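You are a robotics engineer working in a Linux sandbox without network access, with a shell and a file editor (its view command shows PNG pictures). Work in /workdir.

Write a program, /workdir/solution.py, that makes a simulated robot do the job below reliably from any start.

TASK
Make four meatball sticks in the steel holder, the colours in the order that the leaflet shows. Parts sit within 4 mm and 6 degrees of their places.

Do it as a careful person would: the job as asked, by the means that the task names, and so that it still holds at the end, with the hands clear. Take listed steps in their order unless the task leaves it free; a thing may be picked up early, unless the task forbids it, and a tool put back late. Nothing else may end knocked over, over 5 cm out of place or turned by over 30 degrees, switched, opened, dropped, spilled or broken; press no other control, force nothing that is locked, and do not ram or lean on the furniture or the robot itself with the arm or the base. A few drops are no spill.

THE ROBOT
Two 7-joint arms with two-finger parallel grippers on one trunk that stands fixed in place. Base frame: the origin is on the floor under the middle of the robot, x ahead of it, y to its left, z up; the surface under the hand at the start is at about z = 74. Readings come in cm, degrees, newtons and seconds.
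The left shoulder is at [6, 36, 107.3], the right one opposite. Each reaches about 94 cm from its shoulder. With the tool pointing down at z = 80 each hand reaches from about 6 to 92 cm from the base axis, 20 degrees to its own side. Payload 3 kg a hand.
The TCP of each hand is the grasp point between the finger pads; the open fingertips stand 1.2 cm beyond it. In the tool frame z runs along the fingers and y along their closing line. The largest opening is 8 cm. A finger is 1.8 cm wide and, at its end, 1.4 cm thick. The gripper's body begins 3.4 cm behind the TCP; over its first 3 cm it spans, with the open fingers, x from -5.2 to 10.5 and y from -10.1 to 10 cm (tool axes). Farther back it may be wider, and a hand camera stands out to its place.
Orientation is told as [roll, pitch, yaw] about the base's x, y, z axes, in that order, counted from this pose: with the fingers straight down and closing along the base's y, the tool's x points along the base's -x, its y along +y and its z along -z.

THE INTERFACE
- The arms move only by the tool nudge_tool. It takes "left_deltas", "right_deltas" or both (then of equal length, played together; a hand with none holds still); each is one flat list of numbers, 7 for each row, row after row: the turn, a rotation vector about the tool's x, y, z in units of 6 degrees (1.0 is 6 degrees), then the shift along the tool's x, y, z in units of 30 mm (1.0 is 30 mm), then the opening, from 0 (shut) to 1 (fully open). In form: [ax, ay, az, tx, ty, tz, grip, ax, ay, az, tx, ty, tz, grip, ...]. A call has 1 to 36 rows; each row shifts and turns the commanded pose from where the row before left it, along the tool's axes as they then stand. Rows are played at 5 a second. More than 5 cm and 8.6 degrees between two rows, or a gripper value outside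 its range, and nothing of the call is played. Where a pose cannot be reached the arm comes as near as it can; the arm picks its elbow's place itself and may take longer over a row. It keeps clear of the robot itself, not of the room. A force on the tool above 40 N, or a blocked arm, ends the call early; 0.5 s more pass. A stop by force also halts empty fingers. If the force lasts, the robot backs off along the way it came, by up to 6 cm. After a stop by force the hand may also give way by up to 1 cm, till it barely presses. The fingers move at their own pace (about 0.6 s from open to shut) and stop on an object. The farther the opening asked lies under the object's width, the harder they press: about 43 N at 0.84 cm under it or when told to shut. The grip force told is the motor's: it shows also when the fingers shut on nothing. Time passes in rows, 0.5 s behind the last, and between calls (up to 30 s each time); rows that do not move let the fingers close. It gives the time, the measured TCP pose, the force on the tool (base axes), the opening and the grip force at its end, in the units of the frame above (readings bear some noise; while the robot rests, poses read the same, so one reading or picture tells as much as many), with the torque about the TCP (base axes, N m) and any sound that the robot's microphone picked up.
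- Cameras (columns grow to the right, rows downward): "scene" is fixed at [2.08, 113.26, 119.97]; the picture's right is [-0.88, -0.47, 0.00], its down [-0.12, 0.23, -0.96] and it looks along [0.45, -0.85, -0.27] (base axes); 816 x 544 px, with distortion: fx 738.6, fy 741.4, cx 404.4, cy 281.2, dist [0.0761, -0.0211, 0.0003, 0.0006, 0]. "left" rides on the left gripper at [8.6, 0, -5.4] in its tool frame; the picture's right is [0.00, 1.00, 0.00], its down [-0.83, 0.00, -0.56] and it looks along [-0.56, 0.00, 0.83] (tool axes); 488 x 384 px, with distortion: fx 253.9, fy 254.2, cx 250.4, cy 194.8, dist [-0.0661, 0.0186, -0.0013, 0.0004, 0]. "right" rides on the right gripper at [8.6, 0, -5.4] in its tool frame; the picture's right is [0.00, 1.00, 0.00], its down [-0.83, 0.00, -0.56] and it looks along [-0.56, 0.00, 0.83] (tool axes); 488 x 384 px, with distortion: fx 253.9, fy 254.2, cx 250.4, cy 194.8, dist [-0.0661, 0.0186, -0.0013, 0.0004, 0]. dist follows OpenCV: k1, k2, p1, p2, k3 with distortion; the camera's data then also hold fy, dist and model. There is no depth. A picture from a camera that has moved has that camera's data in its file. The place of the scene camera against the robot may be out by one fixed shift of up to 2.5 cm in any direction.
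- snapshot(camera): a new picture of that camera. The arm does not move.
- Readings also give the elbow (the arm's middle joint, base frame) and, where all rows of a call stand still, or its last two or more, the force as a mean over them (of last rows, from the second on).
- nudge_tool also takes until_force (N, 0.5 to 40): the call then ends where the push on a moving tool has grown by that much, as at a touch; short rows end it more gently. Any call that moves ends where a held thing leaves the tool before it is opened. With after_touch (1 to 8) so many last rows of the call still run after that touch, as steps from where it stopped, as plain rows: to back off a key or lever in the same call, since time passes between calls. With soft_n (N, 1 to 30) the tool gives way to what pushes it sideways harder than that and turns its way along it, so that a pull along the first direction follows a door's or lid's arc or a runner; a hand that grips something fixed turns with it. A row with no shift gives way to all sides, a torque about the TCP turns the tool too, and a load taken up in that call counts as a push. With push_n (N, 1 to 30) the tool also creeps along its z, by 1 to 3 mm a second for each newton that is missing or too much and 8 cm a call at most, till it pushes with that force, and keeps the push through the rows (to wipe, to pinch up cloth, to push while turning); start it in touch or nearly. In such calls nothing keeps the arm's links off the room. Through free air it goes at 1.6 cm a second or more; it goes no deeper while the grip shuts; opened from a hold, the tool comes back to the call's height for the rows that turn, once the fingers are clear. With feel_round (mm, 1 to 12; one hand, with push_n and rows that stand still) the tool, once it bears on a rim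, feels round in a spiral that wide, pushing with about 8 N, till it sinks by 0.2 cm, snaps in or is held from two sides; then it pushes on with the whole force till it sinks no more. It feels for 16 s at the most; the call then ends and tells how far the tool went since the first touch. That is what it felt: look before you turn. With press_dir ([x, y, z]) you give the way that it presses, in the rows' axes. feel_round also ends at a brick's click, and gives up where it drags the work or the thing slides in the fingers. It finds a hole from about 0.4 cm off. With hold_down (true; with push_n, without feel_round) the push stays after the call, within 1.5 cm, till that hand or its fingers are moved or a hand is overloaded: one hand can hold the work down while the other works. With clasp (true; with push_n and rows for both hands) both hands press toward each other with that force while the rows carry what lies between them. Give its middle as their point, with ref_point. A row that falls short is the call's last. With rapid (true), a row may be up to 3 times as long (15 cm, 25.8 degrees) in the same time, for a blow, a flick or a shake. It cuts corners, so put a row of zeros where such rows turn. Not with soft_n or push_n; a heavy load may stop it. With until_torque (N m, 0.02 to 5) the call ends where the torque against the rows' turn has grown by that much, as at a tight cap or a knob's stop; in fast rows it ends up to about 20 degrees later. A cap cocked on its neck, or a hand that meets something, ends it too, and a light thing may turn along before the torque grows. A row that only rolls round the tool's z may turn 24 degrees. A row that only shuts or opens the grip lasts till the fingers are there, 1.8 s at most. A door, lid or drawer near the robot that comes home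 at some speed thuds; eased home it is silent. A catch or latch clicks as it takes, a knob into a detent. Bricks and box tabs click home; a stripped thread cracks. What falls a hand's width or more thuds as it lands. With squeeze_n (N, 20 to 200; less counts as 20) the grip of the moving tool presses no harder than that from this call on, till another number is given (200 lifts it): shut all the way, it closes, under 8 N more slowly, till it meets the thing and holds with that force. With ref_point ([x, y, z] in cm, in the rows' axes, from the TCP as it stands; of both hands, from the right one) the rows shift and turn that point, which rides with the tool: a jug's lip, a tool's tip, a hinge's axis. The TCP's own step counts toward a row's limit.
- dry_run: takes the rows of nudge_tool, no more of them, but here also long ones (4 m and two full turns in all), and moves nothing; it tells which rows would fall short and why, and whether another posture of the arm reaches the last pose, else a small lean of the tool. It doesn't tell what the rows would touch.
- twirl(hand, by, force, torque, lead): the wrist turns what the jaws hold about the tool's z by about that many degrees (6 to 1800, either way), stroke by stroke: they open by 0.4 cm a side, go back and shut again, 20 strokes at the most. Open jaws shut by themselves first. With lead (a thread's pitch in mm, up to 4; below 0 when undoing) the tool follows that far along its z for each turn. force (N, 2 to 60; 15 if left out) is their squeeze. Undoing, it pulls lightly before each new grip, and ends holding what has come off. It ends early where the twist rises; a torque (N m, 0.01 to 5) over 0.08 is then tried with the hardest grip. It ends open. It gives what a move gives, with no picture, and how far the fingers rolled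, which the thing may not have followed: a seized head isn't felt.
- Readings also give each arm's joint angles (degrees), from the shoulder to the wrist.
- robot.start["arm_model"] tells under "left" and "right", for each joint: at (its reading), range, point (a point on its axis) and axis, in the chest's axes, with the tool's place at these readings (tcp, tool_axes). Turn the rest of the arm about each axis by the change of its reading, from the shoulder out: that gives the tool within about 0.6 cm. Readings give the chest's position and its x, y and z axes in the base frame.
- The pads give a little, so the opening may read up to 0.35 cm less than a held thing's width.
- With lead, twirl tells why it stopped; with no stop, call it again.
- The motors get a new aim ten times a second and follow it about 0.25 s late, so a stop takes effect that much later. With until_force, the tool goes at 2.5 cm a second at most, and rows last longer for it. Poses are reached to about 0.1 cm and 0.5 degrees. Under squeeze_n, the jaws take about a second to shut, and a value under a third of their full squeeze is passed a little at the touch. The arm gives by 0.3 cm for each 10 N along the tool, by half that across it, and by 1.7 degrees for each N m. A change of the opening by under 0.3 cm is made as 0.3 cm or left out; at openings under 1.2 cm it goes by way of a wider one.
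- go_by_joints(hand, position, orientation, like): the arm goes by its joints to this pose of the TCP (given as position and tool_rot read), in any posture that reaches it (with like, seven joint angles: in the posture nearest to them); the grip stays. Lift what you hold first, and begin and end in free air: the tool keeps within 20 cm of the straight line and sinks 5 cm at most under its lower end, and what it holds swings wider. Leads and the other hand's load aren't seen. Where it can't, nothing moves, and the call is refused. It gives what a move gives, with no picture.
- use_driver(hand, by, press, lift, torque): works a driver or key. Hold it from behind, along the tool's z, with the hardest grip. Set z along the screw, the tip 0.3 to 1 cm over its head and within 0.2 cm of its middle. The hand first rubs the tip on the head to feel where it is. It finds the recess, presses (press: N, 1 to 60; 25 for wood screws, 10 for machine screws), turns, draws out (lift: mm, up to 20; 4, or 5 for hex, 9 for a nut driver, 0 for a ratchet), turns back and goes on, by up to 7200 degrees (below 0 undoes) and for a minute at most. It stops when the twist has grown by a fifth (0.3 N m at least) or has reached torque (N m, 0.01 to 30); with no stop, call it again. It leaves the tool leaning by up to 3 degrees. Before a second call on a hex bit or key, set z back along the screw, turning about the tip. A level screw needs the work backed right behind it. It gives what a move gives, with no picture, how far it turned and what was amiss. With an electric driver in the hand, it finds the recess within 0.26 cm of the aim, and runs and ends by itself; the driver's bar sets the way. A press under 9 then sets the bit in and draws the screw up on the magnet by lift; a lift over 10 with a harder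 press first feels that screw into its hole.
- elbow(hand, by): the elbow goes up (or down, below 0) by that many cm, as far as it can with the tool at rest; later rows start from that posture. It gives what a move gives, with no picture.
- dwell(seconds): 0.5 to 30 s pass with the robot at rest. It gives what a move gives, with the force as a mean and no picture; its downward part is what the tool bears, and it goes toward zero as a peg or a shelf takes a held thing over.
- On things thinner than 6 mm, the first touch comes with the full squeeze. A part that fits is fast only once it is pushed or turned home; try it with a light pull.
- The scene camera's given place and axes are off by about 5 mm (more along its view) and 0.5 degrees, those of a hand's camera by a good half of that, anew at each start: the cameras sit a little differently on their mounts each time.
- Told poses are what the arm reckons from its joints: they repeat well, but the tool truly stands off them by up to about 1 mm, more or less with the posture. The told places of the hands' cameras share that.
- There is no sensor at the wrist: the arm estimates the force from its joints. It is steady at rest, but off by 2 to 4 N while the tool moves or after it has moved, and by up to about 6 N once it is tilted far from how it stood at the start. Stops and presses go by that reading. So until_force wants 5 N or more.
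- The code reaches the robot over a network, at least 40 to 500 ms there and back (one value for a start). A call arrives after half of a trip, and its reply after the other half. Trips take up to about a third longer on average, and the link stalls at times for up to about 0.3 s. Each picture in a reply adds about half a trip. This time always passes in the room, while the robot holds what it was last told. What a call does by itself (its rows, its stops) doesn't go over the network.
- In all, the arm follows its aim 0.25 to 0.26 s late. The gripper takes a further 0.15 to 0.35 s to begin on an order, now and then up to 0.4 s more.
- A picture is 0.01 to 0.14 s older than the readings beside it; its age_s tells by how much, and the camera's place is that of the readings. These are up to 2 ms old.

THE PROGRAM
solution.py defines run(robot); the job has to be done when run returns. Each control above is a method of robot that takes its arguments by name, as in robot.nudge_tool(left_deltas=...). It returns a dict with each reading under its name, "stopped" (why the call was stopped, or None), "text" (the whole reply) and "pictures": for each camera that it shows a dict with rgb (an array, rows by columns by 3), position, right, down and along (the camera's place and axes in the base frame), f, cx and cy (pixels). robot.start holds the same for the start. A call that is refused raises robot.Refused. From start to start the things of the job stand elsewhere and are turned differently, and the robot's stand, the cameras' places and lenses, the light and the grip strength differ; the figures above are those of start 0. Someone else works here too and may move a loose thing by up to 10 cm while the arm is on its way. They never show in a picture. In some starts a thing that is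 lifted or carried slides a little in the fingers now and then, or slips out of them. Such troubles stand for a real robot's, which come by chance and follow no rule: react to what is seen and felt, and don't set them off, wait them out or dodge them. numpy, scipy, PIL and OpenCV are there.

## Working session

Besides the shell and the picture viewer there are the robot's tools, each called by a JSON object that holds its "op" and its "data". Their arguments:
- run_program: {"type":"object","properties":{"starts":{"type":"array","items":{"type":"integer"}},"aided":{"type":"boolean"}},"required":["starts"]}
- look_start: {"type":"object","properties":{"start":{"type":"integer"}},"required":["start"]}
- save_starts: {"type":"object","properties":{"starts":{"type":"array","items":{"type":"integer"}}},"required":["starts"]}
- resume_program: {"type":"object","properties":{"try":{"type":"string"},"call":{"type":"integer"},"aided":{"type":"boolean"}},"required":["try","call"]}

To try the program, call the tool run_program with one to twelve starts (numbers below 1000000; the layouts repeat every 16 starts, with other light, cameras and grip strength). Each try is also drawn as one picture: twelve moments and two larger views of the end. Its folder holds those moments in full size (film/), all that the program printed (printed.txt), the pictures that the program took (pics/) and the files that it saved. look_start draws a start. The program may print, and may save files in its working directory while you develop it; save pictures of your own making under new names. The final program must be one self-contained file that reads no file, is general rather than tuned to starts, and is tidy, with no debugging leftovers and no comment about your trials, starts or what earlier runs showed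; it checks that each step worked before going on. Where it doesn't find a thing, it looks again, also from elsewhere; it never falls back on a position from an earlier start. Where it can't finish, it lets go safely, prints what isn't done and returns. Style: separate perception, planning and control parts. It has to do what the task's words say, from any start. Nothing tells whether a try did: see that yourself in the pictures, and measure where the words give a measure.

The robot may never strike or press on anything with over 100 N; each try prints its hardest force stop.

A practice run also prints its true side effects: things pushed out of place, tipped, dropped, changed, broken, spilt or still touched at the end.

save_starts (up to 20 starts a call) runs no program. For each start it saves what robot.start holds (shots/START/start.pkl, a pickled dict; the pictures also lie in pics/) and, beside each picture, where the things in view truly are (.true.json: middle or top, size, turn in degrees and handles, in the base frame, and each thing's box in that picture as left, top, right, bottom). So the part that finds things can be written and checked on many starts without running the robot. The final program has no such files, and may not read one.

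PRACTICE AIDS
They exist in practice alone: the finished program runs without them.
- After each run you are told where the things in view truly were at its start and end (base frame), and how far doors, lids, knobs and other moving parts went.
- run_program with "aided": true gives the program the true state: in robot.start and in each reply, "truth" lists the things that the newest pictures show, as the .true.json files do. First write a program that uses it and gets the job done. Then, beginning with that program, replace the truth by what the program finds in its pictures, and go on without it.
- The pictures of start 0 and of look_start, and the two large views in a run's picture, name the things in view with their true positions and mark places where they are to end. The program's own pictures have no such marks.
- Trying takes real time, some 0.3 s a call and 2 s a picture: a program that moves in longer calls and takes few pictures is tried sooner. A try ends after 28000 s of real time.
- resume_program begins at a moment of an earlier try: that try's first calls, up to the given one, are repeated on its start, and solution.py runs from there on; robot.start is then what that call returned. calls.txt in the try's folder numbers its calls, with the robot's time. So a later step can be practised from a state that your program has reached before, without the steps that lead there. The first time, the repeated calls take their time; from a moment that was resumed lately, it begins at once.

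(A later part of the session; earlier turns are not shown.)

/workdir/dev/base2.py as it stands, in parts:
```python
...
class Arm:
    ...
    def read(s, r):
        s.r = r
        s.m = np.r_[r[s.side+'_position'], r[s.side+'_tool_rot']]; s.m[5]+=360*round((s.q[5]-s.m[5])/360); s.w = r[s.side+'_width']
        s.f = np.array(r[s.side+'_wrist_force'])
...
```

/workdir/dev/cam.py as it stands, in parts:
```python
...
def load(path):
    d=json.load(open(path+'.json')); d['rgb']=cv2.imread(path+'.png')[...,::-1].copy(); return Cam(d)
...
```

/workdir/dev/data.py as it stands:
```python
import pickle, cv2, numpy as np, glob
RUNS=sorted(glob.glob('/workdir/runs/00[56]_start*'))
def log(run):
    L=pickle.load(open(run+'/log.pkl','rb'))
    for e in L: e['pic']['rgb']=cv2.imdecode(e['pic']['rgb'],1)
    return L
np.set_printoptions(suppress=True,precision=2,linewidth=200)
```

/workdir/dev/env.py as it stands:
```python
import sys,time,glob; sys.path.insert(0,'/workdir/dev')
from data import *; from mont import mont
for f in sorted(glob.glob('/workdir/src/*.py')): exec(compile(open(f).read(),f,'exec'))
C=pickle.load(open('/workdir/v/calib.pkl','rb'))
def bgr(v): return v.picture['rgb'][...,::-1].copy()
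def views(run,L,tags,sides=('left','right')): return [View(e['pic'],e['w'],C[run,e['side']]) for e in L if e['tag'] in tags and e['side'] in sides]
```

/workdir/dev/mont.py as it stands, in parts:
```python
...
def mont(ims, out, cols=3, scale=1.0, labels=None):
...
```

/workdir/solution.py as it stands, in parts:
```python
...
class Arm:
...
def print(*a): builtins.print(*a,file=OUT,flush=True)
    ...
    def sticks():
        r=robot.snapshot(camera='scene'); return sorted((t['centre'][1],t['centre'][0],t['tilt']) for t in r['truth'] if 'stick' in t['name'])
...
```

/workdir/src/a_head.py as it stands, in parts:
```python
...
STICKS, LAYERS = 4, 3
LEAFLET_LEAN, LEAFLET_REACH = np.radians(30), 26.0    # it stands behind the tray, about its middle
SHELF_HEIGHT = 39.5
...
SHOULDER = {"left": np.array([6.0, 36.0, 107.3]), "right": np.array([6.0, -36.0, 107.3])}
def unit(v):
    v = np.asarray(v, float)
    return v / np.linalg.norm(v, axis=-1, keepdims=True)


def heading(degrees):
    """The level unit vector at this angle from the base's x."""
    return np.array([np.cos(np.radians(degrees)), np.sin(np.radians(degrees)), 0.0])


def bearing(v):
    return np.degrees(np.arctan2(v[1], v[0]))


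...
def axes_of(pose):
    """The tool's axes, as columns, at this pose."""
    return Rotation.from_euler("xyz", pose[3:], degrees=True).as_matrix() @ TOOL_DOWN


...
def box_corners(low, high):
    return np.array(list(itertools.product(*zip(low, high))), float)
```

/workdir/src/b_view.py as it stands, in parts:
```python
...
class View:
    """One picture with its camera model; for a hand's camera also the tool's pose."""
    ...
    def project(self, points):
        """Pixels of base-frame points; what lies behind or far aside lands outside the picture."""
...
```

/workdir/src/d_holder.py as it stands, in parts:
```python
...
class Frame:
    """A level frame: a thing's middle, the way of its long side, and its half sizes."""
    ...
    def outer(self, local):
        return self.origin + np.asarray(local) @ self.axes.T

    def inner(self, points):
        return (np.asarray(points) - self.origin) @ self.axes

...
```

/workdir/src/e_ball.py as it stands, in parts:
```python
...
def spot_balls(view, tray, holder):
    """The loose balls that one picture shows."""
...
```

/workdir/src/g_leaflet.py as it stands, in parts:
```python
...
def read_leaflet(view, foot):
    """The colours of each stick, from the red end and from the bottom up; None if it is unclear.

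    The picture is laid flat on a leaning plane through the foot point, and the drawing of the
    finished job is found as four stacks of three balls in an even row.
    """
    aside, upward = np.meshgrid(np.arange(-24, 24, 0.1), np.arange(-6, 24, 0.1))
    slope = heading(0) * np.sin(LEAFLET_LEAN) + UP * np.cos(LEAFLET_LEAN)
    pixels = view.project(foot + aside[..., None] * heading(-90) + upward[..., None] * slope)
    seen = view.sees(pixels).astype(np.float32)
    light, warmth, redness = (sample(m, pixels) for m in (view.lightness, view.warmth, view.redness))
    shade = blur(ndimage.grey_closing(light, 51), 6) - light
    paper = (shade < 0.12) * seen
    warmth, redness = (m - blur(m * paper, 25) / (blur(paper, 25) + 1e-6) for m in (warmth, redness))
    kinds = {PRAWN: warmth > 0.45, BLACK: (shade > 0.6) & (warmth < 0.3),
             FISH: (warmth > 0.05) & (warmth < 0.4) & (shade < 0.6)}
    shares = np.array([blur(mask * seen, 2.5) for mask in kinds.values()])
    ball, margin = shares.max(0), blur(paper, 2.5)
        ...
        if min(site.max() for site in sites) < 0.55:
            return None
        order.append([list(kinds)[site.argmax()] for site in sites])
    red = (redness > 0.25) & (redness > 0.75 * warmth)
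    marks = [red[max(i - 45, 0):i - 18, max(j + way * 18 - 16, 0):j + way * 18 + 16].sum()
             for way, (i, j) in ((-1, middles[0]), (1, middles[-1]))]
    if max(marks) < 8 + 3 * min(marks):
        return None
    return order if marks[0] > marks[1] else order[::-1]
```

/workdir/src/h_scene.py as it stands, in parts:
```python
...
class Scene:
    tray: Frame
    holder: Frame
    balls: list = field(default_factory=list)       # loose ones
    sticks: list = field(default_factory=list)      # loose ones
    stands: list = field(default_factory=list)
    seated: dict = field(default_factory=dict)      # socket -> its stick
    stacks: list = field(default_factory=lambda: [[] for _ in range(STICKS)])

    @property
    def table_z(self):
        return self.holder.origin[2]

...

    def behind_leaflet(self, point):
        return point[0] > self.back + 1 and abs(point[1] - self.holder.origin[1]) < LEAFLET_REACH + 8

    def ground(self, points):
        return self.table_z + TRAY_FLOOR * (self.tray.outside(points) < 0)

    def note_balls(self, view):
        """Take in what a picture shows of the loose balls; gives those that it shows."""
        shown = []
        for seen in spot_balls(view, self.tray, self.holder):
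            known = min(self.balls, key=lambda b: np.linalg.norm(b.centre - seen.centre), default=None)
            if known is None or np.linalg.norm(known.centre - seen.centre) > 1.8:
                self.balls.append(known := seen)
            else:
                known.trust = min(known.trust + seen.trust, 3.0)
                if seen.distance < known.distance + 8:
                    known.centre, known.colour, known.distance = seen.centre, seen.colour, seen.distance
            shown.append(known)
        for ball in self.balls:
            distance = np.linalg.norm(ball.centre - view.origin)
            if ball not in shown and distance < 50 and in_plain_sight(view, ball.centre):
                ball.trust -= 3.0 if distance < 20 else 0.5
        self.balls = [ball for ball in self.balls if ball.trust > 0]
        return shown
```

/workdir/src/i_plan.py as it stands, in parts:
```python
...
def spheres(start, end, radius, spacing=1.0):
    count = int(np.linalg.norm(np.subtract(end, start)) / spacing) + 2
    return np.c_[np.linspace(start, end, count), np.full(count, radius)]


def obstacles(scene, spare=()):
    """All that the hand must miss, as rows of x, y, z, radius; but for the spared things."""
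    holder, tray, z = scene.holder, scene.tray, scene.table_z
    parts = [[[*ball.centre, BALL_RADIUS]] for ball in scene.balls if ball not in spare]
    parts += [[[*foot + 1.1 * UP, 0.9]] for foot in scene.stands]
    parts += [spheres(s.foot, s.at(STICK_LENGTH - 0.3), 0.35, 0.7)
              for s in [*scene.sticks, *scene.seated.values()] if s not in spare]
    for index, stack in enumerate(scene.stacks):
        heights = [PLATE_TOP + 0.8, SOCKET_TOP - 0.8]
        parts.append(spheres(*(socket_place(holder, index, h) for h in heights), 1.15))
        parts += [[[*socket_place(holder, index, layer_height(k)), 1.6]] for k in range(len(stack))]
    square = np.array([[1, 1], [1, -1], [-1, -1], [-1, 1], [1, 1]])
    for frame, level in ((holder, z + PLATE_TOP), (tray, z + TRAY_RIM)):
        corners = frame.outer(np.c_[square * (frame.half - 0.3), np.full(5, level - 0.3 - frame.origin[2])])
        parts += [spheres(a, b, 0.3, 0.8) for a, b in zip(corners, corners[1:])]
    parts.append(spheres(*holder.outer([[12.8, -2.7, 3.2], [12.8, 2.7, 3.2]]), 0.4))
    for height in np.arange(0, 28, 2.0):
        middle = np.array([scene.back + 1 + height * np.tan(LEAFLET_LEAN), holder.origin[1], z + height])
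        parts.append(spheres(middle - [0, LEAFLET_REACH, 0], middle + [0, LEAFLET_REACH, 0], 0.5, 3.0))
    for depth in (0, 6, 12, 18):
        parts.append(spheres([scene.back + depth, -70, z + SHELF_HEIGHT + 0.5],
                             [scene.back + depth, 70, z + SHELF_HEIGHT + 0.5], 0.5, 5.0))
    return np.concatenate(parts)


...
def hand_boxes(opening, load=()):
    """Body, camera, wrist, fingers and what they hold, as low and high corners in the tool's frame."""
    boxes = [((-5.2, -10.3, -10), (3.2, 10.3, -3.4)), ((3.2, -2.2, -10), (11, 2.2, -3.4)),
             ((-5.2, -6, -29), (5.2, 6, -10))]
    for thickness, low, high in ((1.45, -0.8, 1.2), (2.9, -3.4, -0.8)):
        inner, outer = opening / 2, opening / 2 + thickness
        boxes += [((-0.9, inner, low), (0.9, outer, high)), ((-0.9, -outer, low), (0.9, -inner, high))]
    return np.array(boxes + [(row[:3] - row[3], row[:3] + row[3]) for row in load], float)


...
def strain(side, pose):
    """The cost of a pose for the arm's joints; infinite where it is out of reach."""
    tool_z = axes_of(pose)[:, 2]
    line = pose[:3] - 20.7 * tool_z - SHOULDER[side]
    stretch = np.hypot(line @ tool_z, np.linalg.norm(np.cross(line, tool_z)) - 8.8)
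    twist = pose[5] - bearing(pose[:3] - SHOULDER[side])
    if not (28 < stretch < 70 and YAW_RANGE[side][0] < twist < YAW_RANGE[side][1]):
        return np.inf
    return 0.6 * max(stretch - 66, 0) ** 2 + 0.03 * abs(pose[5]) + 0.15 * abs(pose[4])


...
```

```bash
cd /workdir; cut -c1-150 runs/007_start0/out.txt | sed 's/np.float64//g' | awk '/^ +S/{print $2,$9,$10,$11,$12,$13,$14} /^left/{printf "%s ", substr($0,index($0,"F ["))}' | tail -22; python - <<'E'
exec(open('/workdir/dev/env.py').read())
L=log('/workdir/runs/007_start0'); ims=[]
for e in L:
    v=View(e['pic']); im=cv2.resize(bgr(v),None,fx=2,fy=2,interpolation=cv2.INTER_CUBIC); R=axes_of(e['m'])
    for lo,hi in hand_boxes(4.4):
        c=box_corners(lo,hi); p=v.project(c@R.T+e['m'][:3])*2
        for i in range(8):
            for j in range(i):
                if (c[i]!=c[j]).sum()==1: cv2.line(im,tuple(p[i].astype(int)),tuple(p[j].astype(int)),(0,0,255),1)
    u=(v.project(e['m'][:3])*2).astype(int); ims.append(im[max(0,u[1]-600):u[1]+60,u[0]-330:u[0]+330])
mont(ims,'/workdir/v/m.png',2)
E
```

```text
F [-0.3 -0.9  1.1]  [] F [-1.2 -1.3  0. ]  [] F [-0.6 -0.3  0.2]  [] F [-1.4 -1.2  0.7]  [] 71.0 (3.3, 76.9, 3), (9.3, 76.9, 3)]
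F [-2.6 -1.7  0. ]  [] 71.6 (3.3, 76.9, 3), (9.3, 76.9, 3)]
F [-1.7 -1.5 -0.8]  [] 72.19999999999999 (3.3, 76.9, 3), (9.3, 77.2, 5)]
F [-5.  -1.7  1.3]  [] 72.79999999999998 (3.3, 76.9, 3), (9.3, 77.4, 7)]
F [-10.8  -2.2   1.8]  [] 73.39999999999998 (3.3, 76.9, 3), (9.2, 77.5, 8)]
F [-16.5  -1.9   1.7]  [] 73.99999999999997 (3.3, 76.9, 3), (9.2, 77.6, 9)]
F [-0.5  0.1  0. ]  [] F [-1.6  0.2  1. ]  [] F [-2.1  0.9  0.6]  [] 71.0 (3.3, 76.9, 3), (9.1, 77.3, 6)]
F [-0.9 -1.3  1. ]  [] 71.6 (3.3, 76.9, 3), (9.1, 77.3, 6)]
F [-1.4 -0.6 -0.3]  [] 72.19999999999999 (3.3, 76.9, 3), (9.1, 77.3, 6)]
F [-6.   0.8  0.9]  [] 72.79999999999998 (3.3, 76.9, 3), (9.0, 77.5, 8)]
F [-6.5 -0.3  0.7] stopped in row 1 (left hand): the  73.39999999999998 (3.3, 76.9, 3), (9.0, 77.5, 8)]
F [-1.  -1.1 -0.8]  [] F [-1.   0.1 -0.4]  [] F [-2.5 -1.   0.1]  [] 71.0 (3.3, 76.9, 3), (9.0, 77.3, 6)]
F [-0.6 -0.6  1.8]  [] 71.6 (3.3, 76.9, 3), (9.0, 77.3, 6)]
F [-0.9 -0.4  0. ]  [] 72.19999999999999 (3.3, 76.9, 3), (9.0, 77.3, 6)]
F [-2.2 -0.2 -0.3]  [] 72.79999999999998 (3.3, 76.9, 3), (9.0, 77.3, 6)]
F [-0.7 -1.2  0.7]  [] 73.39999999999998 (3.3, 76.9, 3), (9.0, 77.3, 6)]
F [-2.   0.3  1.5]  [] 73.99999999999997 (3.3, 76.9, 3), (9.0, 77.3, 6)]
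F [-0.1 -0.8 -1.1]  [] 
```

View /workdir/v/m.png

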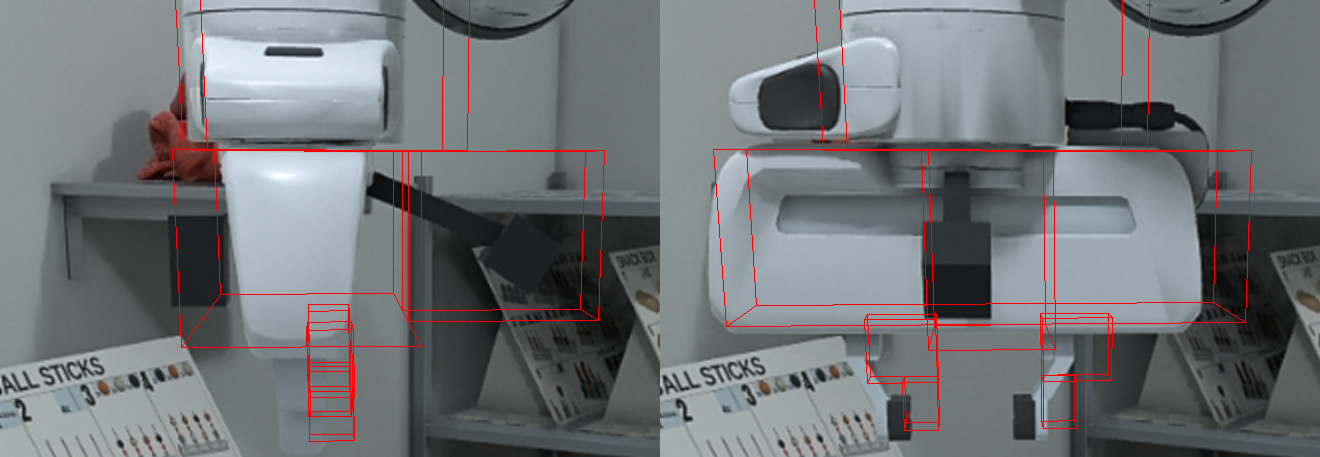

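```bash
cd /workdir
python - <<'E'
p='/workdir/src/i_plan.py'; s=open(p).read()
s=s.replace('''    boxes = [((-5.2, -10.3, -10), (3.2, 10.3, -3.4)), ((3.2, -2.2, -10), (11, 2.2, -3.4)),
             ((-5.2, -6, -29), (5.2, 6, -10))]
''','''    boxes = [((-2.5, -10.3, -6.5), (2.5, 10.3, -3.4)), ((-3.1, -10.3, -10), (3.1, 10.3, -6.5)),
             ((-5.2, -3, -8.4), (0, 3, -4.2)), ((0, -1.5, -9.5), (10.6, 1.5, -4.2)),
             ((-4.7, -10.3, -15), (4.7, 10.3, -10)), ((-5.2, -5.5, -29), (5.2, 5.5, -15))]
''')
s=s.replace('''    for height in np.arange(0, 28, 2.0):
        middle = np.array([scene.back + 1 + height * np.tan(LEAFLET_LEAN), holder.origin[1], z + height])
        parts.append(spheres(middle - [0, LEAFLET_REACH, 0], middle + [0, LEAFLET_REACH, 0], 0.5, 3.0))
''','''    width = scene.leaflet.half[0]
    for height in np.arange(0, 28, 2.0):
        depth = -height * np.tan(LEAFLET_LEAN)
        corners = scene.leaflet.outer([[-width, -16, height], [-width, depth, height],
                                       [width, depth, height], [width, -16, height]])
        parts += [spheres(a, b, 0.5, 2.5) for a, b in zip(corners, corners[1:])]
''')
s=s.replace("28 < stretch < 70 and","28 < stretch < 71 and")
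open(p,'w').write(s)
p='/workdir/src/a_head.py'; s=open(p).read()
s=s.replace("LEAFLET_LEAN, LEAFLET_REACH = np.radians(30), 26.0    # it stands behind the tray, about its middle","LEAFLET_LEAN, LEAFLET_HALF = np.radians(30), 21.0")
open(p,'w').write(s)
p='/workdir/src/h_scene.py'; s=open(p).read()
s=s.replace("    holder: Frame\n","    holder: Frame\n    leaflet: Frame                                  # its lower edge\n")
i=s.index("    def behind_leaflet"); j=s.index("    def ground")
s=s[:i]+'''    def behind_leaflet(self, view, point):
        """Whether the line of sight to a point passes through the leaflet."""
        x, y, z = self.leaflet.inner(np.linspace(view.origin, point, 40)).T
        return ((np.abs(x) < self.leaflet.half[0]) & (y < -z * np.tan(LEAFLET_LEAN))).any()

'''+s[j:]
s=s.replace('''        for seen in spot_balls(view, self.tray, self.holder):
''','''        for seen in spot_balls(view, self.tray, self.holder):
            if self.behind_leaflet(view, seen.centre):
                continue
''')
open(p,'w').write(s)
p='/workdir/src/g_leaflet.py'; s=open(p).read()
s=s.replace('''    pixels = view.project(foot + aside[..., None] * heading(-90) + upward[..., None] * slope)
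''','''    plane = foot + aside[..., None] * heading(-90) + upward[..., None] * slope
    pixels = view.project(plane)
''')
s=s.replace('''"""The colours of each stick, from the red end and from the bottom up; None if it is unclear.
''','''"""The colours of each stick, from the red end and from the bottom up, and the rays to the sticks.
''').replace('''three balls in an even row.
''','''three balls in an even row. Gives None if it is unclear.
''')
s=s.replace('''    return order if marks[0] > marks[1] else order[::-1]
''','''    return order if marks[0] > marks[1] else order[::-1], unit(plane[tuple(middles.T)] - view.origin)


def locate_leaflet(sightings, table_z):
    """The frame of the leaflet's lower edge, from (origin, rays to the drawn sticks) of two views."""
    (first, first_rays), (second, second_rays) = sightings
    points = np.array([first + a * np.linalg.lstsq(np.c_[a, -b], second - first, rcond=None)[0][0]
                       for a, b in zip(first_rays, second_rays)])
    feet = points - (points[:, 2:] - table_z) * [np.tan(LEAFLET_LEAN), 0, 1]
    leftward = unit(np.polyfit(range(STICKS), feet, 1)[0] * -1)
    return Frame(feet.mean(0) - 1.9 * leftward, bearing(leftward), np.array([LEAFLET_HALF, 0]))
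''')
open(p,'w').write(s)
E
cat > dev/f8.py <<'E'
exec(open('/workdir/dev/env.py').read())
H=pickle.load(open('/workdir/v/holders.pkl','rb')); ims=[]; LF={}
for run in RUNS:
    L=log(run); h=H[run,'left'][0]; out=[]
    for sd in SHOULDER:
        V=views(run,L,['leaflet'],[sd]); r=[read_leaflet(v,h+[22.7,0,0]) for v in V]
        if None in r: continue
        f=locate_leaflet([(v.origin,x[1]) for v,x in zip(V,r)],74); out.append('%s %.1f'%(f.origin[:2]-h[:2],f.yaw))
    print(run[-7:],*out); LF[int(run.split('start')[1])%16]=f
    v=views(run,L,['sticks'],['right'])[0]; im=bgr(v)
    for p in np.r_[np.linspace([-21,0,0],[21,0,0],22),np.linspace([-21,0,0],[-21,-15,26],16),np.linspace([21,0,0],[21,-15,26],16)]: cv2.circle(im,tuple(v.project(f.outer(p)).round().astype(int)),1,(0,0,255),-1)
    ims.append(im[150:])
mont(ims,'/workdir/v/m.png',3); pickle.dump({k:(f.origin,f.yaw,f.half) for k,f in LF.items()},open('/workdir/v/leaflets.pkl','wb'))
E
python dev/f8.py
```

```text
_start1 [20.21  5.76] 93.7 [20.7   5.92] 95.2
_start9 [19.91  1.33] 82.4 [20.    1.29] 82.6
start10 [20.37  2.88] 89.8 [20.23  2.94] 85.5
start14 [20.58 -0.53] 87.0 [19.94 -0.54] 82.4
start15 [19.3  -7.34] 84.8 [18.99 -7.45] 85.3
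start29 [21.59  4.95] 85.0 [21.42  4.99] 84.4
_start5 [19.09  1.72] 92.3 [19.38  1.96] 92.8
_start6 [21.08  5.13] 87.7
```

View /workdir/v/m.png

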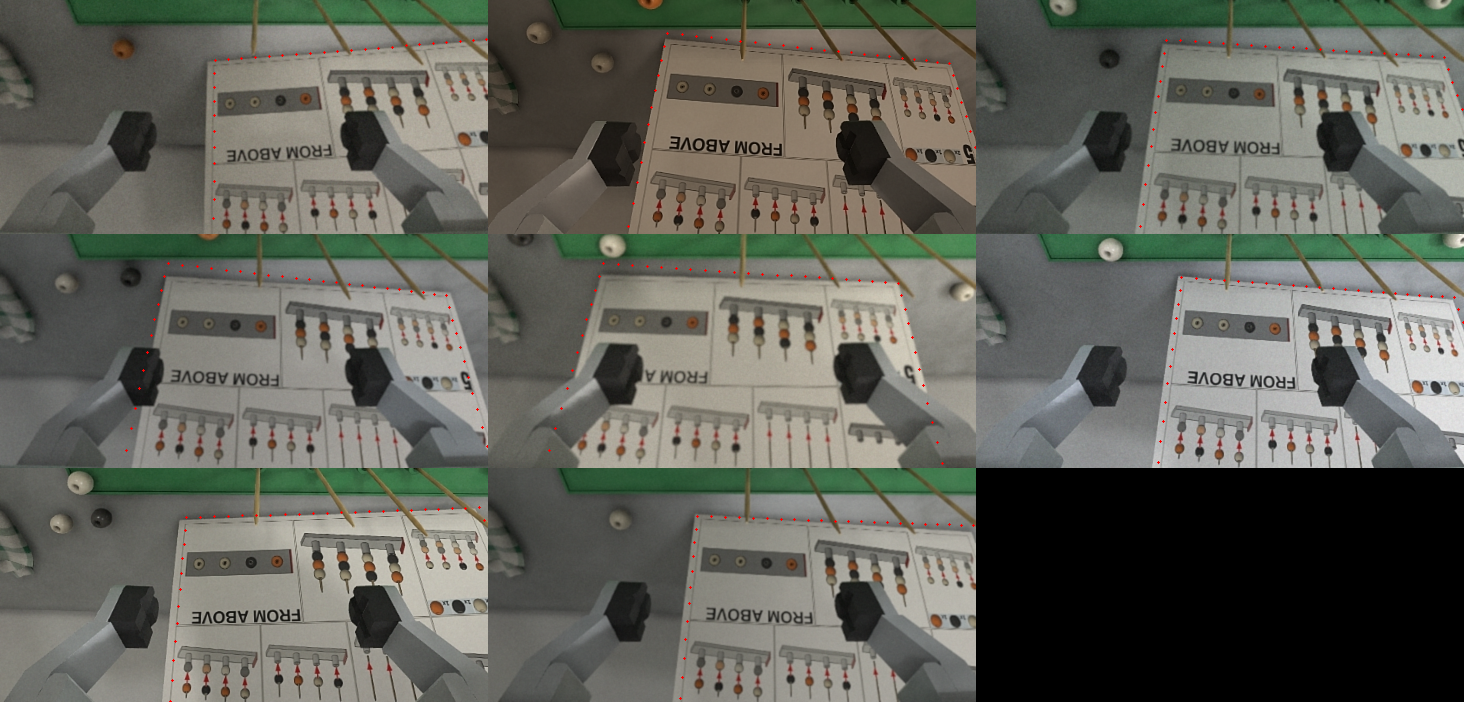

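```bash
cd /workdir; tail -3 runs/006_start29/out.txt | cut -c1-900; grep -h "stopped in\|stop stopped" runs/004_start0/printed.txt | cut -c1-50,130-400 | head -5
```

```text
{'stopped': None, 'text': 'every row is in reach', 'every row is in reach': ''}
{'stopped': None, 'text': 'left hand would fall short: row 2 (row 2: the arm is stretched; short by 11.0 cm and 0.0 degrees; no clear posture reaches the last pose from here)', 'left hand would fall short': 'row 2 (row 2: the arm is stretched; short by 11.0 cm and 0.0 degrees; no clear posture reaches the last pose from here)'}
{'stopped': None, 'text': 'left hand would fall short: row 3 (row 3: joint 2, 7 at its end (1 is at the shoulder); short by 3.7 cm and 18.0 degrees; another posture of the arm reaches the last pose)', 'left hand would fall short': 'row 3 (row 3: joint 2, 7 at its end (1 is at the shoulder); short by 3.7 cm and 18.0 degrees; another posture of the arm reaches the last pose)'}
left t=19.5 cmd [65.9   9.75 86.5 ] [0. 0. 0.] goted in row 7 (left hand): the force on the tool changed by as much as was asked; the commanded pose now lies on the row's line, as far along as the tool got [] real 1.1
stopped in row 7 (left hand): the force on the tooe, as far along as the tool got
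left t=36.3 cmd [65.9   3.25 86.5 ] [0. 0. 0.] gotpped in row 6 (left hand): the force on the tool changed by as much as was asked; the commanded pose now lies on the row's line, as far along as the tool got [] real 1.0
stopped in row 6 (left hand): the force on the tooe, as far along as the tool got
left t=55.1 cmd [65.7   9.75 87.2 ] [0.2 0.2 0. ] op stopped in row 4 (left hand): the force on the tool changed by as much as was asked; the commanded pose now lies on the row's line, as far along as the tool got [] real 0.9
```

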